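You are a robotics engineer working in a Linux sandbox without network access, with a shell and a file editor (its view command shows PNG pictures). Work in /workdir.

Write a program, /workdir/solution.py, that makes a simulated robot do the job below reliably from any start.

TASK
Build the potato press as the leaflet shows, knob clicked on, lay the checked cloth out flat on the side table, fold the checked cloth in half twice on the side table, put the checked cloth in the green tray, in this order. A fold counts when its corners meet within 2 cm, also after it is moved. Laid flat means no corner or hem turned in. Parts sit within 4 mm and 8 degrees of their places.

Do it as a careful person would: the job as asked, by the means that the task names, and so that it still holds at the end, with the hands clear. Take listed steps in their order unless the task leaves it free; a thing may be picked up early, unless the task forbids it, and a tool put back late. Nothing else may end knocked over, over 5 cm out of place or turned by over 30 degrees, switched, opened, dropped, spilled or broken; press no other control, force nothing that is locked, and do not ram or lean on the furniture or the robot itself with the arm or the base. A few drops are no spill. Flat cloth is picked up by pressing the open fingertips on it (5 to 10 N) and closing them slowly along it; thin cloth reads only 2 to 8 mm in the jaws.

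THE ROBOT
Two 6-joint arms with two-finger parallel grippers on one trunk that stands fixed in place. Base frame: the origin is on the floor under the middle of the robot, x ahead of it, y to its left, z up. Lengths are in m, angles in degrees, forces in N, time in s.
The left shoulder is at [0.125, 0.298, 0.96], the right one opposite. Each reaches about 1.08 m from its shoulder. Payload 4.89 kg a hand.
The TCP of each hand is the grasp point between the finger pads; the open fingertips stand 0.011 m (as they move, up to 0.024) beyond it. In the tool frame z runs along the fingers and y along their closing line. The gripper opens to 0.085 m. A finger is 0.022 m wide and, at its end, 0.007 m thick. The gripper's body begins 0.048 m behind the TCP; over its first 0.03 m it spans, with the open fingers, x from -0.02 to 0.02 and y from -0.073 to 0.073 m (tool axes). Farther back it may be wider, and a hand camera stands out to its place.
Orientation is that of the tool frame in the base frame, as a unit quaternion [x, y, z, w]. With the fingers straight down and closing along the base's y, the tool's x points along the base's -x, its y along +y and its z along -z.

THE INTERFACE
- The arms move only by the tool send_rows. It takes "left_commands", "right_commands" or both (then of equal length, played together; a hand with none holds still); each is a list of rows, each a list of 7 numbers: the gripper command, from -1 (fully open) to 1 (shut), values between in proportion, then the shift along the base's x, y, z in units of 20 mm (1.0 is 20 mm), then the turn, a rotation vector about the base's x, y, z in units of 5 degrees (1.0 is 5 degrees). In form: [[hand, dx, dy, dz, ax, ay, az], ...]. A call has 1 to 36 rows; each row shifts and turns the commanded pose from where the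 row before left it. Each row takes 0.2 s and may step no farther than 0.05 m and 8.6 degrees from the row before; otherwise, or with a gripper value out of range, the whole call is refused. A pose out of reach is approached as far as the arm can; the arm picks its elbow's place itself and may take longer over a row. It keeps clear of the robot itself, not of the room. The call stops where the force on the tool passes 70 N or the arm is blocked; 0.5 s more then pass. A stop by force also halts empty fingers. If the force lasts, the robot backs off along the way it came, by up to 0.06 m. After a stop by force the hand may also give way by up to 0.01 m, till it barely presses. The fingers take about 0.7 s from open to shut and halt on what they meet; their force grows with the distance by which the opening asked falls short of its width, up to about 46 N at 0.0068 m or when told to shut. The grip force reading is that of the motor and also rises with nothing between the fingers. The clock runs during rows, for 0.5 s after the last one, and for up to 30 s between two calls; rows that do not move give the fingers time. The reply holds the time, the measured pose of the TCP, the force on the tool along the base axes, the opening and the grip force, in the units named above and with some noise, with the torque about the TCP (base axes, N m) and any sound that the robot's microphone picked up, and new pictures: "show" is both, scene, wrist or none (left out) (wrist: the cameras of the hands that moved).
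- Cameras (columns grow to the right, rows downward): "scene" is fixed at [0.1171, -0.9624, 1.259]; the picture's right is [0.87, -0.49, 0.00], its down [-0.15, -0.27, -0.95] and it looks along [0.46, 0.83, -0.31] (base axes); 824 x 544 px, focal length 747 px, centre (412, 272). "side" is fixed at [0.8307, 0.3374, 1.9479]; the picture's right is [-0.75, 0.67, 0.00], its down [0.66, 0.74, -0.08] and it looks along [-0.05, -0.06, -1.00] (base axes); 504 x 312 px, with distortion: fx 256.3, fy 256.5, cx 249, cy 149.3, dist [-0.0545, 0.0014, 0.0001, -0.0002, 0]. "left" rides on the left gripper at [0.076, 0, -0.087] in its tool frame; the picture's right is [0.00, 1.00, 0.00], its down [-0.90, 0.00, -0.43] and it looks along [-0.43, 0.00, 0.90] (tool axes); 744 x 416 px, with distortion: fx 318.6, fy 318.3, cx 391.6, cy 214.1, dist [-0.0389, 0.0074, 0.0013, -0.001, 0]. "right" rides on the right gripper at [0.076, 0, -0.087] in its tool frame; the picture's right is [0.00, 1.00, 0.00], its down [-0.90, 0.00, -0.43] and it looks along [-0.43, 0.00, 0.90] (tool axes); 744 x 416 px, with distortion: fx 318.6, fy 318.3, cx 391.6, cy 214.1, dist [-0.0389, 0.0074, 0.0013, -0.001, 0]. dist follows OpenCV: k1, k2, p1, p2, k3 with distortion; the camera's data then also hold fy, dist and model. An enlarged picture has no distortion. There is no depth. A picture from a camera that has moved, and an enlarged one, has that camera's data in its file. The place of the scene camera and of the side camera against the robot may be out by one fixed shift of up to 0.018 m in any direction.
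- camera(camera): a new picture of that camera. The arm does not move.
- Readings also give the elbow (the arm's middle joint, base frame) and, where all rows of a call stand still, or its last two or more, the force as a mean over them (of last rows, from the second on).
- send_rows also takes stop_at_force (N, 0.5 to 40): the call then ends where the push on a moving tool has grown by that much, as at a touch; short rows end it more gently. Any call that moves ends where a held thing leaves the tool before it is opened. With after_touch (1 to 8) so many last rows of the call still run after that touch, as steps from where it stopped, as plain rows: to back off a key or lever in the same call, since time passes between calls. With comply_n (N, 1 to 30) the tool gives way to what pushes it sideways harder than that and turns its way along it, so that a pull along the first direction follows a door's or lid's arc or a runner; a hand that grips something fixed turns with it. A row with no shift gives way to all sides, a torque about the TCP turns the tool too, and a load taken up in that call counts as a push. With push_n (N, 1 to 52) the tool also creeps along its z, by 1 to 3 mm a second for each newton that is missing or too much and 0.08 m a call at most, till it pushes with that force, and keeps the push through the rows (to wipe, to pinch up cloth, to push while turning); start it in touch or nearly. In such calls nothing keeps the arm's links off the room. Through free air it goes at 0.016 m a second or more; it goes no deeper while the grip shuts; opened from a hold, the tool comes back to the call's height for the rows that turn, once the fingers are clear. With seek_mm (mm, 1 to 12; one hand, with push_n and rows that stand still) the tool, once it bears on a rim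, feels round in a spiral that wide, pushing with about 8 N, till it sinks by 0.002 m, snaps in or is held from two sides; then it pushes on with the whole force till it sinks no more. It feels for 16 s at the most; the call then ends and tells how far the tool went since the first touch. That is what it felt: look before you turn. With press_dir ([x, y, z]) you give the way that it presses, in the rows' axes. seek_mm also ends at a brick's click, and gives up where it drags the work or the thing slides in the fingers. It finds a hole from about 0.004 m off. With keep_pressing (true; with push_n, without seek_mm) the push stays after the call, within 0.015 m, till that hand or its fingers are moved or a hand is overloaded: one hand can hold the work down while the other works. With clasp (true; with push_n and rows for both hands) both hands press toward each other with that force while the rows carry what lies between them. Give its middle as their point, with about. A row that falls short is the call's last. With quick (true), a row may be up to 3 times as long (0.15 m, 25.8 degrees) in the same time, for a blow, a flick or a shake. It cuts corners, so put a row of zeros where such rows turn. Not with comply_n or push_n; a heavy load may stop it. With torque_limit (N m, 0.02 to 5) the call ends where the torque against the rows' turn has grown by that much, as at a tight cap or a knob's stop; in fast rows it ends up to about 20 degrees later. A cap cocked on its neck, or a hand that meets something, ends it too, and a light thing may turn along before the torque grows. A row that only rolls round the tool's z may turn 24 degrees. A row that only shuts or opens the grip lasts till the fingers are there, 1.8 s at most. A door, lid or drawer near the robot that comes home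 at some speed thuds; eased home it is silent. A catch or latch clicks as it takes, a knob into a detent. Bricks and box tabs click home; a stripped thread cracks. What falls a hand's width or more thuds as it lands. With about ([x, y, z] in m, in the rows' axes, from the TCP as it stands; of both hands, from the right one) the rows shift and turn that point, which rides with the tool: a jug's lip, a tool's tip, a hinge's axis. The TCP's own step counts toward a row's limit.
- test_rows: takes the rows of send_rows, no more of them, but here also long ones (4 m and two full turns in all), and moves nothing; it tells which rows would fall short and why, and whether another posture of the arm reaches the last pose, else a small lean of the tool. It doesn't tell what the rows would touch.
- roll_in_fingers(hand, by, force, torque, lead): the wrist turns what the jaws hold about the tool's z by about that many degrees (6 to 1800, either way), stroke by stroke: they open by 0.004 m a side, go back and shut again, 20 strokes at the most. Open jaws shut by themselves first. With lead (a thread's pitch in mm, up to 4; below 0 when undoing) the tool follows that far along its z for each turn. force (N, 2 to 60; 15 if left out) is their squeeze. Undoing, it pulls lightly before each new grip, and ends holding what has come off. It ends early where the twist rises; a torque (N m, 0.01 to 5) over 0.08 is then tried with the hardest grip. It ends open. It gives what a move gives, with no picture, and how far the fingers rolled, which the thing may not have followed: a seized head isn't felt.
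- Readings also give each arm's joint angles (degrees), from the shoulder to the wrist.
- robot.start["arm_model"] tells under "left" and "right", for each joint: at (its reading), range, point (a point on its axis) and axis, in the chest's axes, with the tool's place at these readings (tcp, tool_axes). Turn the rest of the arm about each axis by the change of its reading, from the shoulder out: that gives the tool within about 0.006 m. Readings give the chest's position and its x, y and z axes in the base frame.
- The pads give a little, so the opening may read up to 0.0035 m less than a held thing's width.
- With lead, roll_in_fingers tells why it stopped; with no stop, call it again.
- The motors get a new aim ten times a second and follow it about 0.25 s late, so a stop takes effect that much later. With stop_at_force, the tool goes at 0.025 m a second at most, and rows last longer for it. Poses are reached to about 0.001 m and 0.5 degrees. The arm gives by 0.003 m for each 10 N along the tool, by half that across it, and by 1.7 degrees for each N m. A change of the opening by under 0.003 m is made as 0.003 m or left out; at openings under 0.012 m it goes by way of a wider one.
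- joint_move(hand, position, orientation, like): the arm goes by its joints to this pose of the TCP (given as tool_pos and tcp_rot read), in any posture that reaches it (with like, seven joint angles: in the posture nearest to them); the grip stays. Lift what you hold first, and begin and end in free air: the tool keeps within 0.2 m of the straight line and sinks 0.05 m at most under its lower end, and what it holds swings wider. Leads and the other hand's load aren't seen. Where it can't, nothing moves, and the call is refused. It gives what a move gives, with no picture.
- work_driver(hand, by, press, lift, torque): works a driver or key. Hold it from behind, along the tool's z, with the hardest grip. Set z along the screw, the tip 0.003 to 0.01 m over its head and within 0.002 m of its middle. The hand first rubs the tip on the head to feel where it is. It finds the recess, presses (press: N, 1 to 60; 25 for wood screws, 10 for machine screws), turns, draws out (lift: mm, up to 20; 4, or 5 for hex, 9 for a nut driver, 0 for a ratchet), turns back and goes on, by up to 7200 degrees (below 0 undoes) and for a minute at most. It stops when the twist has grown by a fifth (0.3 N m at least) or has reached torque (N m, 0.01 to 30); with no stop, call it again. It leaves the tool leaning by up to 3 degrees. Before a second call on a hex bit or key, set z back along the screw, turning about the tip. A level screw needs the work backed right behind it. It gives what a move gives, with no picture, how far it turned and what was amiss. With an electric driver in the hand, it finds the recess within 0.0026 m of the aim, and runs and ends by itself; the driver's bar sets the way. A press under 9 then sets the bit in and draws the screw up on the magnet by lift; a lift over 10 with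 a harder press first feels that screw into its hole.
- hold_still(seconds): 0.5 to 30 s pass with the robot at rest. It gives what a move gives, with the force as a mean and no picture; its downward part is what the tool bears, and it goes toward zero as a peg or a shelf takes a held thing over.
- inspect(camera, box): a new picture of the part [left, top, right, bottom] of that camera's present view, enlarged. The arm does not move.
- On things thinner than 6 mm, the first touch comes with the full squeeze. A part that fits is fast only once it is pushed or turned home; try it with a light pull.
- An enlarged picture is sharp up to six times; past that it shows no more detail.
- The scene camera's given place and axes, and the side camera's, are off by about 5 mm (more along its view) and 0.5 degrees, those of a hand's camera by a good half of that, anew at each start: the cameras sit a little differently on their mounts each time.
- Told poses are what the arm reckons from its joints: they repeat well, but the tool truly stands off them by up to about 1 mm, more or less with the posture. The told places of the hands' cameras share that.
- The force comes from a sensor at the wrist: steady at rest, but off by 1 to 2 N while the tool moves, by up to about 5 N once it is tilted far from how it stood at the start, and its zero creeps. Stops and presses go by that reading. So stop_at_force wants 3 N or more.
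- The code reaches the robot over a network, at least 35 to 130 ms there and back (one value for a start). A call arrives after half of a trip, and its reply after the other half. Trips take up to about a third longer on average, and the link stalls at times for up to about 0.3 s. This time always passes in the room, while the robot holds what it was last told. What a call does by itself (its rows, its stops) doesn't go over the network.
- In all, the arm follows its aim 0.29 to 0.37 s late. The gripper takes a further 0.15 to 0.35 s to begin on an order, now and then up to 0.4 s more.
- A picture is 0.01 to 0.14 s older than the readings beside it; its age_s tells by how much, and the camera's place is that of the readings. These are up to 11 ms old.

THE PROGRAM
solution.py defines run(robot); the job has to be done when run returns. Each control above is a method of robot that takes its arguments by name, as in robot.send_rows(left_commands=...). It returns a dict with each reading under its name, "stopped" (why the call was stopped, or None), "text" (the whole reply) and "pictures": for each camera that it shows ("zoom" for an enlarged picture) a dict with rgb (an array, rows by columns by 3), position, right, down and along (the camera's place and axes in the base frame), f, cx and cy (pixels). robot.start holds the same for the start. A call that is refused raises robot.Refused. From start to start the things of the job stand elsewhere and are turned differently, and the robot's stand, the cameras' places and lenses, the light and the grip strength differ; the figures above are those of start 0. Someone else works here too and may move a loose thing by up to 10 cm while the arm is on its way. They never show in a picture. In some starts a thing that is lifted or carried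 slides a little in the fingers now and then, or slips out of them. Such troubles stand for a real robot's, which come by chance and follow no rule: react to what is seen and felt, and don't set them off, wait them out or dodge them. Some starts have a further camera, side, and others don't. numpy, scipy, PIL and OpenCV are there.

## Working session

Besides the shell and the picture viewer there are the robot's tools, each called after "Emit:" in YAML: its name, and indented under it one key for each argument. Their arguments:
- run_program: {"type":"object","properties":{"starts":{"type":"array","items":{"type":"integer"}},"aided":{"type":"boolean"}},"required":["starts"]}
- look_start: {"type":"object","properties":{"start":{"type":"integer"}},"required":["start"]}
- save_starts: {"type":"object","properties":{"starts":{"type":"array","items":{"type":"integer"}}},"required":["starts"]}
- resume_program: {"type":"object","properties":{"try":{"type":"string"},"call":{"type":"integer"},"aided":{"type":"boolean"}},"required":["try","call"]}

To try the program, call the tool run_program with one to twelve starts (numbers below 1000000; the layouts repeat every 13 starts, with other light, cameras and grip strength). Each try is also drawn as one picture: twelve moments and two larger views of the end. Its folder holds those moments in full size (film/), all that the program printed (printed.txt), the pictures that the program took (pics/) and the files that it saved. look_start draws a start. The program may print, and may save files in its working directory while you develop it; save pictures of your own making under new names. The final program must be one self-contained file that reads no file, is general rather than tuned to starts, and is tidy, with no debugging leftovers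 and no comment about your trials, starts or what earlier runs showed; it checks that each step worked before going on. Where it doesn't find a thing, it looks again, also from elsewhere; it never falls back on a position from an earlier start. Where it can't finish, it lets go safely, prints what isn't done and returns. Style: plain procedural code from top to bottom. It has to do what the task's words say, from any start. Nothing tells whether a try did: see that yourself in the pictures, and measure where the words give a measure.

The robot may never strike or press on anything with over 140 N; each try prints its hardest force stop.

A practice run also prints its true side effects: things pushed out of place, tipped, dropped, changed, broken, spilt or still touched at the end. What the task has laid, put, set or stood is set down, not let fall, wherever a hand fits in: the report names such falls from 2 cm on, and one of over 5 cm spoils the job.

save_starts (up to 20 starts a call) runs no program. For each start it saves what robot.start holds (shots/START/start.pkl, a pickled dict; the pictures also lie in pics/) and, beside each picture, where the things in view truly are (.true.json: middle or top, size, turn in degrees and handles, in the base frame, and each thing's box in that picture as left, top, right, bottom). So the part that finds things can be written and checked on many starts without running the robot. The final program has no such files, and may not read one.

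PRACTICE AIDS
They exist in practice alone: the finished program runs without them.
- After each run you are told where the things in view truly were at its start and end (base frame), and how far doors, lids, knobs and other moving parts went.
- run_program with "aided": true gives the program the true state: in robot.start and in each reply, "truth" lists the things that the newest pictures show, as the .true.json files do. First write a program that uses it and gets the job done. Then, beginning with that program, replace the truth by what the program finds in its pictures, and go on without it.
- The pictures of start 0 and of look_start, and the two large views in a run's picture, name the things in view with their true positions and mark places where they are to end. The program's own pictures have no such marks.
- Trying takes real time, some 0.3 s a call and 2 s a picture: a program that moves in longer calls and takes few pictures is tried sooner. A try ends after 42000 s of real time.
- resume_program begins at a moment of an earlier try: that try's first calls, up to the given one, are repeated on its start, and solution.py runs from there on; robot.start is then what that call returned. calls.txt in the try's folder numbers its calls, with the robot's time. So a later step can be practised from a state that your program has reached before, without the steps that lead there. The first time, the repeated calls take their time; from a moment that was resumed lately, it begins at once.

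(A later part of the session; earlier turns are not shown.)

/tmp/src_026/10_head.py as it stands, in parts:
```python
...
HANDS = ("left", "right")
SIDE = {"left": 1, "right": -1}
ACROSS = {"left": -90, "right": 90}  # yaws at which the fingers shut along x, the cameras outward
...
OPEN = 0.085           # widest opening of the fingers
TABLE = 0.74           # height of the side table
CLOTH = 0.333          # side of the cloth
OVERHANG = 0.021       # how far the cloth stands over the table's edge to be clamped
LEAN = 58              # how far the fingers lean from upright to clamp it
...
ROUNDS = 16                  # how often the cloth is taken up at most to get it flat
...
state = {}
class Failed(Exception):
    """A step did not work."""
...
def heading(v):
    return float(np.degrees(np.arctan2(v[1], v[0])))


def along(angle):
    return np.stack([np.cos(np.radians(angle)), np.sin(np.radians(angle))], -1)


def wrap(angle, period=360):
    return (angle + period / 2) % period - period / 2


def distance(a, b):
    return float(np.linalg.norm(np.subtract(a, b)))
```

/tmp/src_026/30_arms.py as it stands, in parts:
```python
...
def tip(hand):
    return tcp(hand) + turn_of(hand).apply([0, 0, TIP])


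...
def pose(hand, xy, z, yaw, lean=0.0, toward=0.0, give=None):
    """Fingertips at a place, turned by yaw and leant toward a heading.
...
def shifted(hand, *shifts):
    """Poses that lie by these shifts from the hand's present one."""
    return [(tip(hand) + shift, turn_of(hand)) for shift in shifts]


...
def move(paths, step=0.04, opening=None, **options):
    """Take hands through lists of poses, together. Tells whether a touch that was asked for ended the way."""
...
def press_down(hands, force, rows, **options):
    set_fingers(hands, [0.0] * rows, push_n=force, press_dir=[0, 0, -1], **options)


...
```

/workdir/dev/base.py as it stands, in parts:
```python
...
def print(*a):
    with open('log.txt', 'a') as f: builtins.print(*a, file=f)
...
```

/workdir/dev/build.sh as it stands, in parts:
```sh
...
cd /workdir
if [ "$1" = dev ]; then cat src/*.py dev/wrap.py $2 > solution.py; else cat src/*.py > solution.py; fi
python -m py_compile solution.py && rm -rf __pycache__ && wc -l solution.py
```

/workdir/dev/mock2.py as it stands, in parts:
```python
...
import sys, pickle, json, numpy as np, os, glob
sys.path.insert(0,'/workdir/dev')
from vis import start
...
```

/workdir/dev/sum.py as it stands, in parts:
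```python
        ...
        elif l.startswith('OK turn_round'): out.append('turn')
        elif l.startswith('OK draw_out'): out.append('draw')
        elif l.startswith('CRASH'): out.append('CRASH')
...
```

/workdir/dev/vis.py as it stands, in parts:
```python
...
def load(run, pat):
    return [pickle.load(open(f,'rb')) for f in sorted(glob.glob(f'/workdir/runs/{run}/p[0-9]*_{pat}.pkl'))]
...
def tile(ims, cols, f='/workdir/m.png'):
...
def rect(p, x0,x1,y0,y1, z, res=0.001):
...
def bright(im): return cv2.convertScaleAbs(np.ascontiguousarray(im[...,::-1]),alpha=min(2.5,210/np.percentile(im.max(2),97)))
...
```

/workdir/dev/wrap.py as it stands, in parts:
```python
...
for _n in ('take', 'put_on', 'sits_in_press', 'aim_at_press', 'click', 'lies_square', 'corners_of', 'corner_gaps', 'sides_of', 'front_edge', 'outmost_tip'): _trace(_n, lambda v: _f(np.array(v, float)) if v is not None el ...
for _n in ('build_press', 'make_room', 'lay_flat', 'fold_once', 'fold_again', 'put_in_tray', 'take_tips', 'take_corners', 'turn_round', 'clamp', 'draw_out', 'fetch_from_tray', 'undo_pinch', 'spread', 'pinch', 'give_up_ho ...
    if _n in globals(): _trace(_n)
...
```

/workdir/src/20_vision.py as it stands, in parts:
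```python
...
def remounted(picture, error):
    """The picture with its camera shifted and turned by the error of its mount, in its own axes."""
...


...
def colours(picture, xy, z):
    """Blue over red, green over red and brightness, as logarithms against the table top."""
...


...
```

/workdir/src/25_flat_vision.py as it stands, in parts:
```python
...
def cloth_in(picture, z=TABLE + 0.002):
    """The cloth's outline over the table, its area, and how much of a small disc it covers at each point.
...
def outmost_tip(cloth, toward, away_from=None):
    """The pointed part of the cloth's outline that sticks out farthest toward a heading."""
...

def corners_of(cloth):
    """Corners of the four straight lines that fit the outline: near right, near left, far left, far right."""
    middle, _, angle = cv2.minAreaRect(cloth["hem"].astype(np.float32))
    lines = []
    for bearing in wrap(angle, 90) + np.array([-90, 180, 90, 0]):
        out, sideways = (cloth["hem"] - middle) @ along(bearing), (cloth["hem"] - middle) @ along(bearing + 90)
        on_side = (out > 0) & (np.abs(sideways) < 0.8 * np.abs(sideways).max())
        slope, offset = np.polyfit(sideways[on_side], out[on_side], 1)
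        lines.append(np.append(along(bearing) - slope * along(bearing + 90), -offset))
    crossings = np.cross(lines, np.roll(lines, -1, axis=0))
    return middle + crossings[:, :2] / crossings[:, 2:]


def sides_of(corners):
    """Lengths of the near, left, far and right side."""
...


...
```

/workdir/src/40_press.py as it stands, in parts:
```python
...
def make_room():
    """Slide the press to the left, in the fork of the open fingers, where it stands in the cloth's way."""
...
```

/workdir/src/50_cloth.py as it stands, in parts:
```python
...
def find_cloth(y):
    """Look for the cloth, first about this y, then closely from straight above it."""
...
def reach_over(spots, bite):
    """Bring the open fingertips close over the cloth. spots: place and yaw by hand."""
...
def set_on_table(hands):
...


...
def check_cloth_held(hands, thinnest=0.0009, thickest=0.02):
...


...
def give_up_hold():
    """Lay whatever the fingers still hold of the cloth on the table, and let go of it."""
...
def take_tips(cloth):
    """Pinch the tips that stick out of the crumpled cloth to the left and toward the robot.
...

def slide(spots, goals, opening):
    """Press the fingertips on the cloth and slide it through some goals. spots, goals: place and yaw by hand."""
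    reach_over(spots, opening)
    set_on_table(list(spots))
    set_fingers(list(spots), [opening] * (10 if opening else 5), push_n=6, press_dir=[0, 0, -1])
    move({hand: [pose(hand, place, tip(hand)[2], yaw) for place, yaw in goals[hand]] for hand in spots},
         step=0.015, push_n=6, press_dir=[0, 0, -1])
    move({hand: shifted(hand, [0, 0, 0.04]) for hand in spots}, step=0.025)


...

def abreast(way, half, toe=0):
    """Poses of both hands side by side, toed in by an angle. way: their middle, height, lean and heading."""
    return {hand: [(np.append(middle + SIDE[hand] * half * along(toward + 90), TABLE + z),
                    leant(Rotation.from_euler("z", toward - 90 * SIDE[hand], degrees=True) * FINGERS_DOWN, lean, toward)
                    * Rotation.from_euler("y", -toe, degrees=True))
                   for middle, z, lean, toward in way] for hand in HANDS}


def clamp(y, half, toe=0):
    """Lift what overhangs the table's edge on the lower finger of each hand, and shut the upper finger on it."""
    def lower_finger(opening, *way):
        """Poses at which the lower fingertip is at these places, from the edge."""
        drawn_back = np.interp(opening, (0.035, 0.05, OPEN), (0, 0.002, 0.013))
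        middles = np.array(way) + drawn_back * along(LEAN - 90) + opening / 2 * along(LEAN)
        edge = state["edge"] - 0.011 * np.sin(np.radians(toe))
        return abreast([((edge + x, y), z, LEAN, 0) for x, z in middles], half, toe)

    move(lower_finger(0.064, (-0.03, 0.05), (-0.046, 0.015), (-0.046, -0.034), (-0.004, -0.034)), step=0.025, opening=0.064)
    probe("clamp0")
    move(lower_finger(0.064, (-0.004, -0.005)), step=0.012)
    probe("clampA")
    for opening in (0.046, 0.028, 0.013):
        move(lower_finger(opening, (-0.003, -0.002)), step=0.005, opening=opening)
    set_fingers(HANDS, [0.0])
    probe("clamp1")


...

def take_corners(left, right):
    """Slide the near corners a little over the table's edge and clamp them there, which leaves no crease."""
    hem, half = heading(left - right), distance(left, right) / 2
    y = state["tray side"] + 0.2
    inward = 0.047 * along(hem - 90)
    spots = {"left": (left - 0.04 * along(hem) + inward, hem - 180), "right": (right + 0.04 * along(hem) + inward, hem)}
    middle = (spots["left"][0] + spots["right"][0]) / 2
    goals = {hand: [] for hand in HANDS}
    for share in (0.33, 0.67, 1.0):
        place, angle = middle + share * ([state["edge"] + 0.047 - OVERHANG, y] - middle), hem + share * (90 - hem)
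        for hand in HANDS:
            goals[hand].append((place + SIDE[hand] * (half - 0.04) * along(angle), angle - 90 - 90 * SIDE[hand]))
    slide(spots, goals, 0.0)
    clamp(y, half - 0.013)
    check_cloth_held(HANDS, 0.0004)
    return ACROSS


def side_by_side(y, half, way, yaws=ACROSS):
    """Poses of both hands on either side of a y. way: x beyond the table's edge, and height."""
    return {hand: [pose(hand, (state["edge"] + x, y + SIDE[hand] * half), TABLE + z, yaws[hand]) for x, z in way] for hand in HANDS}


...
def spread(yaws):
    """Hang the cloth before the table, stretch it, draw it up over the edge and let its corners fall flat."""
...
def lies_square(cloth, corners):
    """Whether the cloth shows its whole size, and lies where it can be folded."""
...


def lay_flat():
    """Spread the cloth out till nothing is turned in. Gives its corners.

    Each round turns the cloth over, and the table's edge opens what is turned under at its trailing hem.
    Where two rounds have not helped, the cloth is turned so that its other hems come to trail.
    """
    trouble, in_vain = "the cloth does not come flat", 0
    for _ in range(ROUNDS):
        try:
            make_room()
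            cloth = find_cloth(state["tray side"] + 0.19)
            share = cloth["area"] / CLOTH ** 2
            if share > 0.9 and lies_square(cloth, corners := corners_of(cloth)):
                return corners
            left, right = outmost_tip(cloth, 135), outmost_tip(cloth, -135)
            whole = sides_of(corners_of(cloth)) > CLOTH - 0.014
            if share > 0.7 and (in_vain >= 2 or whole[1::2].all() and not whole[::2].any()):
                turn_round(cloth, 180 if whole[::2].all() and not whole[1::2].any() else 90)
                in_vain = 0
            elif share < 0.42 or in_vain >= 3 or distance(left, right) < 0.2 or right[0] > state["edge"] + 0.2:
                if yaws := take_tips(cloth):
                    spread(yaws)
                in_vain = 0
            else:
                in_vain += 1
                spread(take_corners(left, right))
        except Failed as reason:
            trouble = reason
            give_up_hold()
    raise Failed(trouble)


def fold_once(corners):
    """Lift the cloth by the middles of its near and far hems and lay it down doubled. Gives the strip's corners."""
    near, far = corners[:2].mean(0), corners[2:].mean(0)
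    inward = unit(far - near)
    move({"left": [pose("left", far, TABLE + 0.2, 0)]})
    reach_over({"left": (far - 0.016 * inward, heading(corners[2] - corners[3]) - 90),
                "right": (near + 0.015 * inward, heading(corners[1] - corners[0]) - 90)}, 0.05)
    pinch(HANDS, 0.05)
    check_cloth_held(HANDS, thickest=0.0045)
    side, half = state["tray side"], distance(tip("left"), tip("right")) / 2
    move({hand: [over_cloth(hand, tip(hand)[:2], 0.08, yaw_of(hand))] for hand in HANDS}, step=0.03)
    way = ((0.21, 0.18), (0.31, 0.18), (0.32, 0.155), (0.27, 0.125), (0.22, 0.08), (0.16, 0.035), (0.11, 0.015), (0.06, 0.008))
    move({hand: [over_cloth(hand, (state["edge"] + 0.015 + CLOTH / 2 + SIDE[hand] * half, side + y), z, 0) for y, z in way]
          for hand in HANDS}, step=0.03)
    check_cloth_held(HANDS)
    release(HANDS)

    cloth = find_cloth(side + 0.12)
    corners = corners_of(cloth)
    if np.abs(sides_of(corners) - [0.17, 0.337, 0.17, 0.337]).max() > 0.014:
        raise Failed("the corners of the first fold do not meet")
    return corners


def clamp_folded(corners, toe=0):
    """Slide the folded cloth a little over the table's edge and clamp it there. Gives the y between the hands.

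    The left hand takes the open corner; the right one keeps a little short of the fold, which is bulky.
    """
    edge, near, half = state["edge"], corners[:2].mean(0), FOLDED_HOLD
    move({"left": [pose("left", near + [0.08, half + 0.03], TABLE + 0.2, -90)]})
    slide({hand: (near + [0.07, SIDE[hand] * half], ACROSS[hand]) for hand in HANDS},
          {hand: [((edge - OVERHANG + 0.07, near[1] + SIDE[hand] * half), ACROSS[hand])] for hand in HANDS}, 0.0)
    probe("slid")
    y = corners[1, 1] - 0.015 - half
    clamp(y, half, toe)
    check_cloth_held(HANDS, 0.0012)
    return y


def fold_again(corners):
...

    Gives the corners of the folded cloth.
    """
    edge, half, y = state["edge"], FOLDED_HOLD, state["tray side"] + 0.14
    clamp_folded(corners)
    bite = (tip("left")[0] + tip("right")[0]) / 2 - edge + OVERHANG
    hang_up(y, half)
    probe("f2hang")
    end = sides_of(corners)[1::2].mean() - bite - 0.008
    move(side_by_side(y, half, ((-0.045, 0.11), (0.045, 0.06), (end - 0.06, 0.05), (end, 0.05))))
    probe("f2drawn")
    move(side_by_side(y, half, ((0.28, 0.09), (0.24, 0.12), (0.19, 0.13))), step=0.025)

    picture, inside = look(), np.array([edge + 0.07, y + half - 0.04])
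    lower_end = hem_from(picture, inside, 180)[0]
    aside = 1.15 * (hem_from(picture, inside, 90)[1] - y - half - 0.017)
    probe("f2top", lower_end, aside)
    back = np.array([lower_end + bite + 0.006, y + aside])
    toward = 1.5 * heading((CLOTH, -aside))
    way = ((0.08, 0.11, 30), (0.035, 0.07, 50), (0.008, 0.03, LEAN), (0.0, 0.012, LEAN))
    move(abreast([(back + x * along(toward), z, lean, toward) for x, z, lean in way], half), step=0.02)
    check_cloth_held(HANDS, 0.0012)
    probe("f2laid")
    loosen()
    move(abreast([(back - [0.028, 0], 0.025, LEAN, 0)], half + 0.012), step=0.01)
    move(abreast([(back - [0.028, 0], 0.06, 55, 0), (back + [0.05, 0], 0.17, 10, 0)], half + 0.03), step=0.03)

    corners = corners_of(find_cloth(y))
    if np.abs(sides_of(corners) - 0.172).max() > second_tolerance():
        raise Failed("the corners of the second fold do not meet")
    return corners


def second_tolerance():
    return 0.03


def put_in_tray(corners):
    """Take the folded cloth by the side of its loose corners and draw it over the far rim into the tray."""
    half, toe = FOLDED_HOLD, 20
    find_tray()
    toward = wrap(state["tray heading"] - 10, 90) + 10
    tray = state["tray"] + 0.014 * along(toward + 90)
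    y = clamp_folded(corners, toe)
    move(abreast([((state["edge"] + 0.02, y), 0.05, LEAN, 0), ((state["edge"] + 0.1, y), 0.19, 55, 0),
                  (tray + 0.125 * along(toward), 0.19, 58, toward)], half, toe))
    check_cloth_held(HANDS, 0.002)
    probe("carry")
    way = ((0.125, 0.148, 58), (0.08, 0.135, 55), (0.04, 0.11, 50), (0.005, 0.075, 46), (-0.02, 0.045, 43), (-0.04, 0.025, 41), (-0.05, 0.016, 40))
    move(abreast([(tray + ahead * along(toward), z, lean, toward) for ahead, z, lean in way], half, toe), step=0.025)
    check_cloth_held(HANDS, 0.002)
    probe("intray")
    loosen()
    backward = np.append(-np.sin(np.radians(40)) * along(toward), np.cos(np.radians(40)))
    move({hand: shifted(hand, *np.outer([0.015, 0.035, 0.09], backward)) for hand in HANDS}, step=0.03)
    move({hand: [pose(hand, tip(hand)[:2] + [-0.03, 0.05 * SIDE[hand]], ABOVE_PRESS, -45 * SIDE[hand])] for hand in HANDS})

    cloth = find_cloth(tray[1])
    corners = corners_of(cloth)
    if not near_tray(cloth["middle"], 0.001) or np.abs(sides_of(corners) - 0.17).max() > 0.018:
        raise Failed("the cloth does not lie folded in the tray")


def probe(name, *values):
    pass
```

View /workdir/m.png

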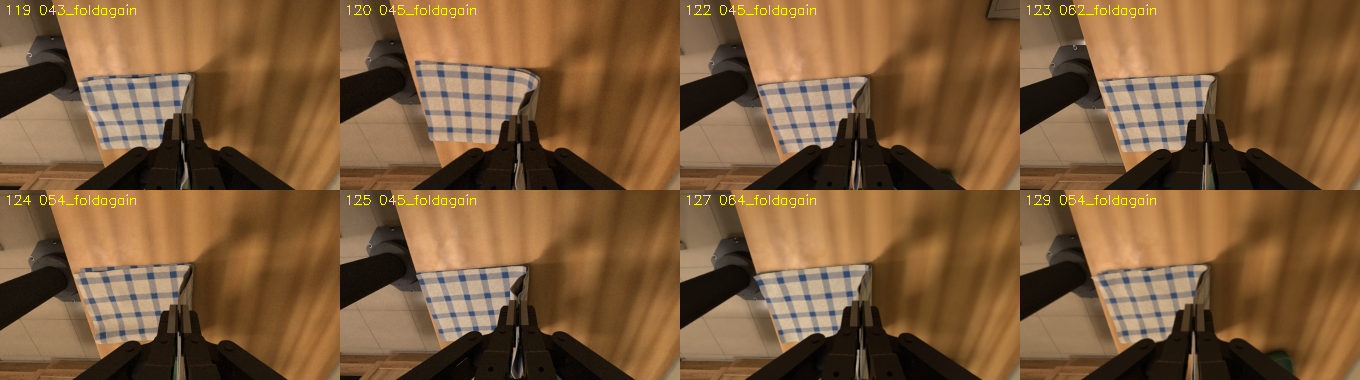

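```bash
cd /workdir; cat > /tmp/t.py <<'EOF'
import sys,pickle,glob
src=''.join(open(f).read() for f in sorted(glob.glob('/workdir/src/*.py')))
exec(src)
for f in sorted(glob.glob('/workdir/runs/028_start*/p*_foldagain.pkl')):
    p=pickle.load(open(f,'rb')); e=state['edge']=p['edge']; pic=remounted(p,p['mount']); y=p['now']['left_tool_pos'][1]
    C=np.array([t for t in p['truth'] if t['name']=='checked cloth'][0]['own_corners']); lo=C[np.argsort(C[:,2])[:2]]
    place=np.array([e+.07,y-.04]); line = place + np.arange(0.03, 0.09, 0.003)[:, None] * along(180)
    band = line[:, None] + np.arange(-0.02, 0.02, 0.001)[:, None] * along(270)
    c=colours(pic,band,TABLE+.005).mean(1)
    print(f[23:26],(lo[:,:2]*1000-[e*1000,y*1000]).round().tolist(),(c[:,0]*10).round().astype(int).tolist())
EOF
python /tmp/t.py; for f in $(grep -l -E "left the tool|is not in the fingers$" runs/0{09,13,14,15,17,18,19,28}*/log.txt 2>/dev/null); do echo $f; grep -B2 -m1 -E "left the tool|is not in the fingers$" $f | grep -v pic| cut -c1-110; done
```

```text
119 [[17.0, 1.0], [8.0, -5.0]] [8, 8, 8, 9, 10, 11, 11, 9, 8, 8, 7, 7, 7, 7, 7, 7, 7, 7, 7, 7]
120 [[18.0, 35.0], [17.0, 28.0]] [8, 8, 8, 8, 8, 8, 9, 10, 11, 10, 7, 6, 6, 7, 8, 8, 8, 8, 8, 8]
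122 [[9.0, -11.0], [11.0, -14.0]] [8, 8, 8, 8, 8, 8, 9, 10, 10, 8, 6, 5, 6, 7, 8, 8, 8, 8, 8, 7]
123 [[15.0, 0.0], [9.0, -2.0]] [8, 8, 9, 10, 11, 11, 10, 9, 8, 7, 5, 5, 6, 7, 8, 8, 8, 8, 8, 8]
124 [[20.0, 2.0], [8.0, -7.0]] [8, 8, 8, 9, 10, 11, 10, 9, 8, 7, 5, 4, 5, 7, 7, 7, 7, 6, 6, 6]
125 [[4.0, -10.0], [5.0, -13.0]] [8, 8, 8, 8, 8, 8, 8, 9, 10, 11, 10, 9, 8, 7, 7, 8, 8, 8, 8, 8]
127 [[6.0, -11.0], [6.0, -13.0]] [9, 9, 9, 9, 9, 9, 9, 9, 9, 11, 12, 12, 11, 10, 9, 8, 8, 8, 8, 8]
129 [[20.0, -7.0], [11.0, -10.0]] [9, 10, 10, 11, 11, 11, 10, 9, 7, 6, 5, 5, 6, 7, 7, 7, 7, 7, 7, 7]
runs/009_start11/log.txt
sieve done t 31.7 [0.6798 0.3064 0.8867] F [ 0.1 -0.1 -0.2] w 0.0853 0.1 [('beaker', [0.679, 0.306, 0.777], 0)
plunger gripped t 41.2 [0.6842 0.6857 0.824 ] F [ 0.8 -0.5  1. ] w 0.0177 51.2 [('beaker', [0.679, 0.306, 0.77
stopped stopped in row 4 (left hand): the held thing left the tool; the commanded pose is now the measured one
runs/009_start4/log.txt
sieve gripped t 24.1 [0.8954 0.6379 0.8059] F [-0.4  0.2  0.5] w 0.0809 40.0 [('beaker', [0.765, 0.409, 0.777]
sieve lifted t 25.6 [0.8953 0.6382 0.9016] F [-0.1 -0.2 -0.1] w 0.0759 2.8 [('beaker', [0.765, 0.409, 0.777], 
stopped stopped in row 1 (left hand): the held thing left the tool; the commanded pose is now the measured one
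runs/014_start65/log.txt
  29.4 #22 set_fingers/take/build_press 1 l [884,665,781] F[0,0,0] w80.5  
OK take ['sieve'] 0.0414
  30.7 #23 put_on/build_press 3 l [884,665,896] F[0,0,0] w64.0 STOP stopped in row 3 (left hand): the held thi
runs/014_start67/log.txt
  244.2 #145 pinch/take_near_corners/lay_flat 16 l [718,239,800] F[0,0,0] w35.1 r [823,-52,800] F[0,0,0] w35.1
  247.4 #146 pinch/take_near_corners/lay_flat 4 l [717,240,745] F[0,0,0] w35.1 r [824,-51,765] F[-8,-3,36] w33
  249.1 #147 set_fingers/pinch/take_near_corners 9 l [720,240,742] F[0,1,1] w27.5 r [823,-51,765] F[0,1,1] w28
runs/014_start73/log.txt
  82.2 #60 set_fingers/take/build_press 1 l [690,422,751] F[0,0,0] w34.8  
OK take ['lid'] 0.0113
  83.6 #61 put_on/build_press 5 l [689,421,898] F[0,0,-1] w0.0 STOP stopped in row 5 (left hand): the held thi
runs/014_start74/log.txt
  199.8 #129 pinch/take_tips/lay_flat 4 r [742,177,746] F[0,0,1] w40.0  
  202.9 #130 set_fingers/pinch/take_tips 10 r [743,177,745] F[0,-1,7] w0.0  
  204.1 #131 pinch/take_tips/lay_flat 2 r [743,177,761] F[0,0,-1] w0.0 STOP stopped in row 2 (right hand): the
runs/017_start80/log.txt
  84.3 #60 set_fingers/take/build_press 1 l [717,556,752] F[0,0,1] w34.0  
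OK take ['lid'] 0.0115
  86.0 #61 put_on/build_press 5 l [717,556,907] F[0,0,0] w23.2 STOP stopped in row 5 (left hand): the held thi
runs/017_start82/log.txt
  28.8 #22 set_fingers/take/build_press 1 l [894,640,782] F[0,0,0] w80.8  
OK take ['sieve'] 0.0415
  30.3 #23 put_on/build_press 3 l [895,640,897] F[1,0,0] w67.3 STOP stopped in row 3 (left hand): the held thi
runs/017_start88/log.txt
  30.9 #22 set_fingers/take/build_press 1 l [907,599,781] F[0,0,0] w79.9  
OK take ['sieve'] 0.0414
  32.3 #23 put_on/build_press 3 l [908,598,896] F[0,0,0] w69.6 STOP stopped in row 3 (left hand): the held thi
runs/017_start90/log.txt
  323.8 #183 pinch/take_tip/take_tips 8 l [999,736,859] F[0,1,-1] w40.5  
  325.8 #184 pinch/take_tip/take_tips 6 l [997,742,754] F[-9,5,13] w42.3  
  327.1 #185 set_fingers/pinch/take_tip 10 l [996,742,755] F[-2,0,3] w35.2 STOP stopped in row 3 (left hand): 
runs/018_start91/log.txt
  127.0 #88 set_fingers/take/build_press 1 l [672,363,748] F[1,0,0] w39.4  
OK take ['knob'] 0.008
  128.7 #89 put_on/build_press 5 l [672,363,912] F[1,0,0] w0.0 STOP stopped in row 5 (left hand): the held thi
runs/018_start97/log.txt
  311.0 #176 pinch/take_hem/lay_flat 6 l [630,405,745] F[0,0,0] w36.0 r [610,95,745] F[0,0,0] w36.0  
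  319.1 #177 set_fingers/gather/pinch 9 l [631,405,742] F[0,-1,7] w2.4 r [611,95,742] F[1,0,7] w0.0  
  320.1 #178 gather/pinch/take_hem 2 l [630,406,758] F[0,0,0] w2.4 r [610,95,757] F[0,0,0] w0.0 STOP stopped i
runs/019_start110/log.txt
  323.6 #188 set_on_table/pinch/take_hem 6 l [636,406,745] F[0,0,1] w36.4 r [608,101,745] F[0,1,0] w36.0  
  328.2 #189 set_fingers/pinch/take_hem 9 l [637,405,742] F[-2,-3,8] w1.6 r [608,102,741] F[0,2,8] w0.0  
  329.2 #190 pinch/take_hem/lay_flat 2 l [637,406,759] F[0,0,0] w1.6 r [608,101,757] F[1,1,0] w0.0 STOP stoppe
runs/019_start111/log.txt
  83.6 #60 set_fingers/take/build_press 1 l [739,393,752] F[1,0,0] w34.3  
OK take ['lid'] 0.0116
  85.2 #61 put_on/build_press 5 l [739,393,915] F[0,0,-1] w0.0 STOP stopped in row 5 (left hand): the held thi
runs/019_start113/log.txt
  29.8 #22 set_fingers/take/build_press 1 l [882,663,782] F[-1,-1,1] w80.3  
OK take ['sieve'] 0.0416
  31.3 #23 put_on/build_press 3 l [882,663,896] F[0,0,0] w64.0 STOP stopped in row 3 (left hand): the held thi
runs/019_start116/log.txt
  412.9 #235 set_on_table/pinch/take_hem 6 l [896,389,745] F[0,-1,0] w45.2 r [706,166,745] F[0,0,0] w45.2  
  417.1 #236 set_fingers/pinch/take_hem 11 l [897,389,741] F[0,-1,7] w2.0 r [706,166,742] F[1,-2,7] w0.0  
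  418.2 #237 pinch/take_hem/lay_flat 2 l [896,389,757] F[0,0,0] w1.6 r [705,166,757] F[1,0,0] w0.0 STOP stoppe
runs/028_start123/log.txt
  55.2 #41 set_fingers/take/build_press 1 l [696,702,800] F[0,0,1] w18.0  
OK take ['plunger'] 0.0599
  56.6 #42 put_on/build_press 4 l [696,702,940] F[0,0,1] w0.0 STOP stopped in row 4 (left hand): the held thin
runs/028_start124/log.txt
  254.8 #159 set_on_table/pinch/take_tip 6 l [655,261,745] F[0,0,1] w39.6  
  259.1 #160 set_fingers/pinch/take_tip 10 l [656,261,742] F[1,-1,7] w0.0  
  260.1 #161 pinch/take_tip/draw_out 2 l [655,260,760] F[0,0,0] w0.0 STOP stopped in row 2 (left hand): the he
runs/028_start127/log.txt
  221.1 #140 clamp/take_corners/lay_flat 2 l [602,383,757] F[-1,-2,3] w45.6 r [603,121,757] F[2,1,-1] w46.4  
  222.8 #141 clamp/take_corners/lay_flat 2 l [597,381,750] F[0,-2,3] w27.6 r [597,122,751] F[2,1,0] w28.4  
  224.5 #142 clamp/take_corners/lay_flat 2 l [592,383,744] F[-1,-2,3] w12.8 r [592,121,743] F[2,1,-1] w12.8 ST
runs/028_start128/log.txt
OK take ['plunger'] 0.0606
  59.6 #42 put_on/build_press 4 l [684,687,940] F[0,0,-1] w17.5  
  61.2 #43 aim_at_press/put_on/build_press 12 l [686,520,940] F[0,0,0] w0.0 STOP stopped in row 5 (left hand):
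runs/028_start129/log.txt
  262.3 #158 set_on_table/pinch/take_tip 6 r [872,164,745] F[1,0,1] w40.0  
  266.6 #159 set_fingers/pinch/take_tip 10 r [873,164,744] F[2,-1,8] w0.0  
  267.6 #160 pinch/take_tip/take_tips 2 r [872,164,759] F[1,0,0] w0.0 STOP stopped in row 2 (right hand): the 
```

```bash
cd /workdir; for n in 119 120 122 123 124 125 127 129; do echo $n $(grep -A6 -E "CLOTH findcloth-(foldonce|foldagain|putintray)Z" runs/028_start$n/log.txt | grep -E "sides_of|CLOTH find" | sed -E 's/OK sides_of \[\] //; s/CLOTH findcloth-(.....).*Z [0-9.]+ .*/\1/; s/0\.//g'); done; grep -B4 -m1 "FAIL clamp" runs/028_start121/log.txt | cut -c1-330; grep -E "CLOTH (findcloth-foldagain|clamp0|clampA|clamp1|intray|findcloth-putin)" runs/028_start12[349]/log.txt | awk '$3<0.3' | cut -c15-130
```

```text
119 foldo [1701, 3423, 1685, 3338]
120 foldo [1696, 3383, 1708, 3407] folda [1694, 1709, 1735, 1696] putin [1718, 1779, 1804, 1745]
122 foldo [1695, 3424, 1679, 341] folda [1707, 171, 1709, 1696] putin [1721, 1766, 1723, 1739]
123 foldo [1698, 3376, 1682, 3374] folda [1705, 1762, 1725, 1689] putin [1744, 1805, 1728, 1718]
124 foldo [1713, 3435, 1663, 3402] folda [1708, 1794, 1737, 1711] putin [1717, 1876, 1761, 1717]
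125 foldo [1697, 3326, 171, 3401]
127 foldo [1701, 3399, 1674, 3427]
129 foldo [1719, 3429, 1691, 3373] folda [1703, 1753, 1724, 1712] putin [1731, 1873, 1738, 1717]
  304.5 #179 set_fingers/slide/take_corners 5 l [765,436,741] F[-1,-1,6] w0.0 r [813,119,743] F[-2,-2,6] w0.0  
  308.3 #180 slide/take_corners/lay_flat 15 l [620,419,741] F[1,0,5] w0.0 r [621,101,742] F[2,0,5] w0.0  
  309.4 #181 slide/take_corners/lay_flat 2 l [619,419,778] F[0,-1,0] w0.0 r [619,101,779] F[0,0,0] w0.0  
  312.4 #182 clamp/take_corners/lay_flat 14 l [570,446,758] F[-1,-1,2] w64.0 r [569,74,755] F[-1,-2,2] w64.0  ODD ["left hand out of reach, approached as far as the arm can: row 11 (row 11: the arm would meet the robot's body; short by 0.003 m and 0.0 degrees)"]
FAIL clamp [] an arm fell short of its aim
123/log.txt:CLOTH findcloth-foldagainZ 0.27 [[600,222,2],[606,224,1],[607,225,8],[610,221,6]]
123/log.txt:CLOTH clamp0 0.26 [[570,222,-19],[576,223,-18],[567,225,1],[570,221,0]]
123/log.txt:CLOTH clampA 0.26 [[570,223,7],[573,224,5],[574,222,30],[576,218,25]]
123/log.txt:CLOTH clamp1 0.26 [[564,218,22],[570,222,16],[569,225,20],[573,220,17]]
123/log.txt:CLOTH intray 0.25 [[695,-74,39],[698,-70,33],[697,-66,36],[701,-70,32]]
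123/log.txt:CLOTH findcloth-putintrayZ 0.27 [[677,-83,7],[682,-75,5],[682,-75,14],[686,-77,11]]
124/log.txt:CLOTH findcloth-foldagainZ 0.27 [[599,253,4],[612,261,1],[606,260,9],[613,257,4]]
124/log.txt:CLOTH clamp0 0.27 [[568,252,2],[582,261,-2],[575,259,7],[582,257,4]]
124/log.txt:CLOTH clampA 0.27 [[569,252,8],[582,261,-1],[575,259,9],[582,257,4]]
124/log.txt:CLOTH clamp1 0.26 [[572,252,16],[585,260,8],[578,259,15],[584,257,10]]
124/log.txt:CLOTH intray 0.25 [[780,21,31],[792,26,19],[787,26,28],[791,23,21]]
124/log.txt:CLOTH findcloth-putintrayZ 0.27 [[765,24,7],[783,30,5],[776,28,13],[781,25,8]]
129/log.txt:CLOTH findcloth-foldagainZ 0.27 [[602,217,7],[614,217,8],[609,218,10],[611,221,1]]
129/log.txt:CLOTH clamp0 0.26 [[563,218,-14],[572,218,-2],[567,220,-3],[577,220,-18]]
129/log.txt:CLOTH clampA 0.27 [[561,216,17],[572,216,17],[568,217,20],[575,221,4]]
129/log.txt:CLOTH clamp1 0.26 [[563,216,24],[572,216,19],[568,218,23],[575,219,15]]
129/log.txt:CLOTH intray 0.25 [[828,-60,42],[835,-58,35],[831,-57,40],[835,-54,30]]
129/log.txt:CLOTH findcloth-putintrayZ 0.27 [[810,-65,12],[822,-60,12],[818,-60,14],[819,-56,5]]
```

```bash
cd /workdir; grep -h ODD runs/028*/log.txt | cut -c1-260 | grep -v heard | head; grep -hE "clamp/take_corners/lay_flat 1[0-9] " runs/028*/log.txt | awk '{print $6}' | sort -t, -k2 -n | tail -8 | tr '\n' ' '; cat dev/kin.py | head -60
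```

```text
  312.4 #182 clamp/take_corners/lay_flat 14 l [570,446,758] F[-1,-1,2] w64.0 r [569,74,755] F[-1,-2,2] w64.0  ODD ["left hand out of reach, approached as far as the arm can: row 11 (row 11: the arm would meet the robot's body; short by 0.003 m and 0.0 degrees)
[612,386,730] [612,387,730] [611,394,730] [611,397,729] [610,404,729] [611,412,730] [611,436,730] [570,446,758] """exact kinematics (offline)"""
import pickle, numpy as np
from scipy.spatial.transform import Rotation as Rot
M=pickle.load(open('/workdir/shots/1/start.pkl','rb'))['arm_model']
IDX=[0,1,3,4,5,6]
def model(h):
    m=M[h]; return [np.array(m[k],float)[IDX] for k in ('at','range','point','axis')]+[np.array(m['tcp']),np.array(m['tool_axes']).T]
MOD={h:model(h) for h in M}
def fk(h,q):
    at,rg,P,A,t,T=MOD[h]; R=np.eye(3); o=np.zeros(3); ps=[]; ax=[]
    for i in range(6):
        ps.append(R@P[i]+o); ax.append(R@A[i]); r=Rot.from_rotvec(A[i]*np.radians(q[i]-at[i])).as_matrix()
        o=o+R@(P[i]-r@P[i]); R=R@r
    up=np.array([0,0,.96])
    return R@t+o+up, R@T, np.array(ps)+up, np.array(ax)
def ik(h,p,R,q):
    q=np.array(q,float)
    for _ in range(60):
        t,T,ps,ax=fk(h,q); e=np.r_[p-t,0.3*Rot.from_matrix(R@T.T).as_rotvec()]
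        if np.linalg.norm(e)<2e-4: break
        J=np.vstack([np.cross(ax,t-ps).T,0.3*ax.T]); d=J.T@np.linalg.solve(J@J.T+1e-4*np.eye(6),e)
        q+=np.degrees(d*min(1,0.3/np.abs(d).max()))
    return q,np.linalg.norm(e)
def home(h): return MOD[h][0].copy()
def margin(h,q):
    rg=MOD[h][1]; m=np.minimum(q-rg[:,0],rg[:,1]-q); return m.min(),int(m.argmin())+1
def track(h,poses,q=None,tip=0.024):
    """poses: (tip point, Rotation)"""
    q=home(h) if q is None else q; out=[]
    for p,R in poses:
        t0,T0,_,_=fk(h,q); t1=p-R.apply([0,0,tip]); sw=(R*Rot.from_matrix(T0).inv()).as_rotvec()
        n=1+int(max(np.linalg.norm(t1-t0)/.06,np.linalg.norm(sw)/.25))
        for s in np.arange(1,n+1)/n: q,e=ik(h,t0+s*(t1-t0),Rot.from_rotvec(s*sw).as_matrix()@T0,q)
        out.append((q.copy(),e))
    return out
```

```bash
cd /workdir; cp -r src /tmp/src_028; python - <<'EOF'
p='/workdir/src/10_head.py'
s=open(p).read()
s=s.replace("OVERHANG = 0.021 ","OVERHANG = 0.023 ")
open(p,'w').write(s)

p='/workdir/src/25_flat_vision.py'
s=open(p).read()
s=s.replace('''def corners_of(cloth):''','''def near_hem(cloth):
    """The left and right tip of a straight hem that faces the robot, or None."""
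    for facing in (180, 160, -160, 140, -140):
        left, right = outmost_tip(cloth, facing - 45), outmost_tip(cloth, facing + 45)
        bearing = heading(left - right)
        bulge = ((cloth["hem"] - left) @ along(bearing + 90)).max()
        if 0.2 < distance(left, right) < CLOTH + 0.02 and bulge < 0.025 and abs(bearing - 90) < 50 and right[0] < state["edge"] + 0.28:
            return left, right
    return None


def corners_of(cloth):''')
open(p,'w').write(s)

p='/workdir/src/50_cloth.py'
s=open(p).read()
old=s[s.index('def slide('):s.index('def abreast(')]
new='''def slide(ways):
    """Press the shut fingertips on the cloth and slide it along. ways: places and yaws by hand, from the first on."""
    hands = list(ways)
    reach_over({hand: way[0] for hand, way in ways.items()}, 0.0)
    set_on_table(hands)
    press_down(hands, 6, 5)
    move({hand: [pose(hand, place, tip(hand)[2], yaw) for place, yaw in way[1:]] for hand, way in ways.items()},
         step=0.015, push_n=6, press_dir=[0, 0, -1])
    move({hand: shifted(hand, [0, 0, 0.04]) for hand in hands}, step=0.025)


def draw_back(cloth):
    """Slide the cloth away from the table's edge, over which it hangs."""
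    place = (cloth["middle"] + outmost_tip(cloth, 0)) / 2
    slide({"left": [(place, 0), (place + [min(0.08, state["edge"] + 0.36 - place[0]), 0], 0)]})


def turn_round(cloth, by):
    """Turn the cloth on the table by a quarter either way, with the fingertips near two opposite corners."""
    corners, goal = corners_of(cloth), np.array([state["edge"] + 0.2, state["tray side"] + 0.24])
    diagonal = corners[2] - corners[0] if by > 0 else corners[1] - corners[3]
    by += wrap(90 - heading(corners[1] - corners[0]), 90)
    ways = {hand: [] for hand in HANDS}
    for share in np.linspace(0, 1, 7):
        middle, bearing = cloth["middle"] + min(2 * share, 1) * (goal - cloth["middle"]), heading(diagonal) + share * by
        for hand in HANDS:
            ways[hand].append((middle + SIDE[hand] * 0.35 * np.linalg.norm(diagonal) * along(bearing), bearing - 90))
    move({"left": [pose("left", ways["left"][0][0], TABLE + 0.2, 0)]})
    slide(ways)


'''
s=s.replace(old,new)

old=s[s.index('def clamp(y'):s.index('    probe("clamp0")')]
new='''def clamp(y, half, toe=0):
    """Lift what overhangs the table's edge on the lower finger of each hand, and shut the upper finger on it."""
    lean = np.interp(y + half, (0.4, 0.45), (LEAN, LEAN - 6))  # the left wrist comes close to the shoulder there

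    def lower_finger(opening, *way):
        """Poses at which the lower fingertip is at these places, from the edge."""
        drawn_back = np.interp(opening, (0.035, 0.05, OPEN), (0, 0.002, 0.013))
        middles = np.array(way) + drawn_back * along(lean - 90) + opening / 2 * along(lean)
        edge = state["edge"] - 0.011 * np.sin(np.radians(toe))
        return abreast([((edge + x, y), z, lean, 0) for x, z in middles], half, toe)

    move(lower_finger(0.064, (-0.03, 0.05), (-0.046, 0.015), (-0.046, -0.034), (-0.004, -0.034)), step=0.025, opening=0.064)
'''
s=s.replace(old,new)

old=s[s.index('def take_corners('):s.index('def side_by_side(')]
new='''def take_corners(left, right):
    """Slide the near corners a little over the table's edge and clamp them there, which leaves no crease."""
    hem, half, y = heading(left - right), distance(left, right) / 2, state["tray side"] + 0.19
    first, last = (left + right) / 2 + 0.047 * along(hem - 90), np.array([state["edge"] + 0.047 - OVERHANG, y])
    ways = {hand: [] for hand in HANDS}
    for share in np.linspace(0, 1, 4):
        middle, bearing = first + share * (last - first), hem + share * (90 - hem)
        for hand in HANDS:
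            ways[hand].append((middle + SIDE[hand] * (half - 0.04) * along(bearing), bearing - 90 + ACROSS[hand]))
    slide(ways)
    clamp(y, half - 0.013)
    check_cloth_held(HANDS, 0.0004)
    return ACROSS


'''
s=s.replace(old,new)

old=s[s.index('def lay_flat('):s.index('def fold_once(')]
new='''def lay_flat():
    """Spread the cloth out till nothing is turned in. Gives its corners.

    Each round by the corners turns the cloth over, and the table's edge opens a flap that faces it at the
    trailing hem. A flap at a side is brought there by a quarter turn, one on the other face by two.
    """
    trouble, rounds, in_vain = "the cloth does not come flat", 0, 0
    for _ in range(ROUNDS):
        try:
            make_room()
            cloth = find_cloth(state["tray side"] + 0.19)
            share, corners, hem = cloth["area"] / CLOTH ** 2, corners_of(cloth), near_hem(cloth)
            if rounds and lies_square(cloth, corners):
                return corners
            wide, long = (sides_of(corners) > CLOTH - 0.014).reshape(2, 2).all(0)
            if share < 0.9 and (cloth["hem"][:, 0] < state["edge"] + 0.002).sum() > 60:
                draw_back(cloth)
            elif share > 0.68 and in_vain >= (1 if long and not wide else 2):
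                in_vain, quarter = 0, -90 if rounds % 2 else 90
                turn_round(cloth, quarter)
                if wide and not long:
                    turn_round(find_cloth(state["tray side"] + 0.24), quarter)
            elif share < 0.42 or in_vain >= 3 or hem is None:
                rounds = in_vain = 0
                if yaws := take_tips(cloth):
                    spread(yaws)
            else:
                in_vain += 1
                spread(take_corners(*hem))
                rounds += 1
        except Failed as reason:
            trouble = reason
            give_up_hold()
    raise Failed(trouble)


'''
s=s.replace(old,new)

old=s[s.index('    slide({hand: (near + [0.07'):s.index('    probe("slid")')]
new='''    slide({hand: [(np.array([x + 0.07, near[1] + SIDE[hand] * half]), ACROSS[hand]) for x in (near[0], edge - OVERHANG)] for hand in HANDS})
'''
s=s.replace(old,new)
s=s.replace("end = sides_of(corners)[1::2].mean() - bite - 0.008","end = sides_of(corners)[1::2].mean() - bite + 0.01")
s=s.replace("((0.28, 0.09), (0.24, 0.12), (0.19, 0.13))","((0.297, 0.09), (0.257, 0.12), (0.207, 0.13))")
s=s.replace("np.array([edge + 0.07, y + half - 0.04])","np.array([edge + 0.085, y + half - 0.04])")
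s=s.replace("lower_end + bite + 0.006","lower_end + bite + 0.002")
s=s.replace("> second_tolerance():","> 0.011:")
s=s.replace('''def second_tolerance():
    return 0.03


''','')
s=s.replace("np.abs(sides_of(corners) - 0.17).max() > 0.018","np.abs(sides_of(corners) - 0.175).max() > 0.017")
open(p,'w').write(s)

p='dev/wrap.py'
s=open(p).read()
s=s.replace("'turn_round', 'clamp',","'turn_round', 'draw_back', 'clamp',")
open(p,'w').write(s)
p='dev/sum.py'
s=open(p).read()
s=s.replace("        elif l.startswith('OK draw_out')","        elif l.startswith('OK draw_back'): out.append('back')\n        elif l.startswith('OK draw_out')")
open(p,'w').write(s)
EOF
cat > /tmp/t.py <<'EOF'
import sys,pickle,glob
src=''.join(open(f).read() for f in sorted(glob.glob('/workdir/src/*.py')))
exec(src)
sys.path.insert(0,'/workdir/dev'); import vis
ims=[]
for f in sorted(glob.glob('/workdir/runs/028_start*/p*_findcloth-layflatZ.pkl')):
    p=pickle.load(open(f,'rb')); state['edge']=e=p['edge']; pic=remounted(p,p['mount']); c=cloth_in(pic); sh=c['area']/CLOTH**2
    if sh<0.4 or sh>0.95: continue
    h=near_hem(c); K=corners_of(c); y0=c['middle'][1]
    im=vis.bright(vis.rect(pic,0.55,1.02,y0-.25,y0+.25,0.742,0.003)); U=lambda q:(int((y0+.25-q[1])/.003),int((1.02-q[0])/.003))
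    if h: cv2.line(im,U(h[0]),U(h[1]),(0,0,255),2)
    cv2.putText(im,'%s %.2f %d'%(f[23:26],sh,(c['hem'][:,0]<e+.002).sum()),(2,12),0,.4,(0,255,255),1); ims.append(im)
vis.tile(ims,8)
EOF
python /tmp/t.py
```

```text
(no output)
```

View /workdir/m.png

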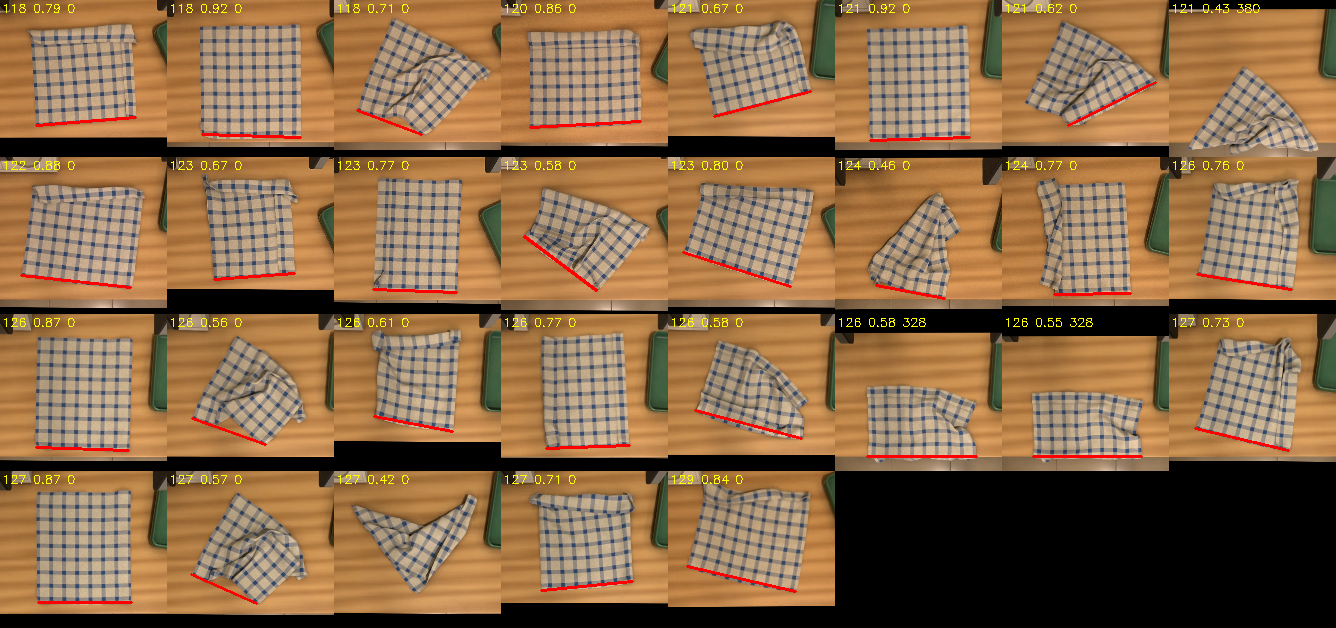

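```bash
cd /workdir; grep -E "CLOTH|slide/take|clamp/take|give_up|outmost" runs/028_start126/log.txt | awk '/0.58 /{f=1} f' | head -16 | cut -c1-150; echo; grep -E "CLOTH|slide/take|clamp/take|give_up|outmost" runs/028_start118/log.txt | awk '/ 0.7 /{f=1} f' | head -20 | cut -c1-150; python - <<'EOF'
import sys; sys.path.insert(0,'/workdir/dev')
from vis import *
ims=[]
for n,ks in ((126,(55,56,57,58)),(118,(41,42,43,44))):
    for k in ks:
        f=glob.glob(f'/workdir/runs/028_start{n}/p{k:03d}_*.pkl')[0]; im=bright(pickle.load(open(f,'rb'))['rgb']); ims.append(cv2.resize(im,(340,190)))
tile(ims,4)
EOF
```

```text
CLOTH findcloth-layflatZ 0.58 [[915,374,5],[745,121,3],[682,112,6],[770,414,3]]
OK outmost_tip [] [0.7294, 0.4294]
OK outmost_tip [] [0.6454, 0.1124]
  474.6 #259 reach_over/slide/take_corners 14 l [764,380,860] F[0,0,0] w0.0 r [701,140,860] F[0,0,0] w0.0  
  476.2 #260 reach_over/slide/take_corners 4 l [766,379,772] F[0,0,0] w0.0 r [701,139,772] F[0,1,0] w0.0  
  478.1 #261 set_on_table/slide/take_corners 6 l [765,379,745] F[0,1,0] w0.0 r [702,139,746] F[0,0,0] w0.0  
  479.9 #262 set_fingers/slide/take_corners 5 l [766,379,741] F[-1,0,7] w0.0 r [702,139,741] F[-2,-1,8] w0.0  
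  483.0 #263 slide/take_corners/lay_flat 12 l [619,360,741] F[2,0,8] w0.0 r [619,112,741] F[2,1,6] w0.0  
  484.1 #264 slide/take_corners/lay_flat 2 l [617,360,779] F[0,0,-1] w0.0 r [618,112,777] F[0,0,-1] w0.0  
  487.7 #265 clamp/take_corners/lay_flat 14 l [612,387,730] F[-2,-2,-4] w64.8 r [610,85,730] F[-1,-1,1] w64.5  
CLOTH clamp0 0.62 [[773,405,5],[729,92,3],[579,76,-74],[572,397,-77]]
  489.1 #267 clamp/take_corners/lay_flat 3 l [610,386,759] F[-2,-2,-5] w64.8 r [610,85,759] F[-1,-1,0] w64.5  
CLOTH clampA 0.62 [[773,405,5],[729,92,3],[579,76,-74],[571,397,-77]]
  491.0 #269 clamp/take_corners/lay_flat 2 l [602,387,756] F[-2,-1,-4] w45.6 r [603,85,757] F[-1,-1,2] w46.4  
  492.8 #270 clamp/take_corners/lay_flat 2 l [597,387,750] F[-1,-2,-4] w27.5 r [596,85,750] F[-1,-1,2] w28.4  
  493.9 #271 clamp/take_corners/lay_flat 2 l [592,387,744] F[-2,-2,-3] w12.7 r [592,85,743] F[-1,-1,2] w13.2  

CLOTH findcloth-layflatZ 0.7 [[779,-12,1],[939,274,1],[689,374,2],[618,178,10]]
OK outmost_tip [] [0.6884, 0.3726]
OK outmost_tip [] [0.7794, -0.0134]
  274.6 #167 reach_over/slide/take_corners 13 l [744,345,859] F[-1,0,0] w0.0 r [816,36,860] F[1,1,0] w0.0  
  276.1 #168 reach_over/slide/take_corners 4 l [744,344,772] F[-1,0,0] w0.0 r [816,36,772] F[1,1,-1] w0.0  
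  278.1 #169 set_on_table/slide/take_corners 6 l [744,344,745] F[-1,0,0] w0.0 r [816,36,745] F[2,2,0] w0.0  
  279.9 #170 set_fingers/slide/take_corners 5 l [744,344,742] F[-1,0,6] w0.0 r [817,36,742] F[-1,0,6] w0.0  
  283.6 #171 slide/take_corners/lay_flat 15 l [621,324,742] F[1,0,5] w0.0 r [620,9,742] F[3,2,4] w0.0  
  284.8 #172 slide/take_corners/lay_flat 2 l [619,324,780] F[-1,1,0] w0.0 r [618,8,779] F[1,0,-1] w0.0  
  288.4 #173 clamp/take_corners/lay_flat 14 l [612,352,730] F[-2,0,0] w64.0 r [612,-18,730] F[1,0,1] w64.4  
CLOTH clamp0 0.39 [[670,-5,-729],[481,128,-715],[597,349,-724],[676,237,-733]]
  289.8 #175 clamp/take_corners/lay_flat 3 l [612,352,759] F[-2,0,0] w64.0 r [612,-18,758] F[3,-1,1] w64.4  
CLOTH clampA 0.39 [[670,-5,-729],[481,128,-715],[597,349,-724],[676,237,-733]]
  291.8 #177 clamp/take_corners/lay_flat 2 l [604,353,756] F[-2,0,0] w46.1 r [604,-19,757] F[2,0,0] w46.3  
  293.6 #178 clamp/take_corners/lay_flat 2 l [598,351,750] F[-1,0,0] w28.0 r [598,-18,750] F[2,0,1] w28.4  
  294.8 #179 clamp/take_corners/lay_flat 2 l [594,352,744] F[0,0,0] w13.2 r [594,-19,743] F[2,-1,1] w13.6  
  296.3 #180 set_fingers/clamp/take_corners 1 l [594,352,744] F[0,0,0] w0.0 r [594,-19,743] F[2,0,0] w0.0  
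CLOTH clamp1 0.39 [[670,-5,-729],[481,128,-715],[597,349,-724],[676,237,-733]]
  298.0 #182 set_fingers/release/give_up_hold 1 l [594,352,744] F[-1,0,0] w40.0 r [594,-19,743] F[2,0,1] w40.0  
  299.5 #183 release/give_up_hold/lay_flat 4 l [593,353,824] F[-2,0,0] w40.0 r [594,-19,824] F[2,0,1] w40.0  
```

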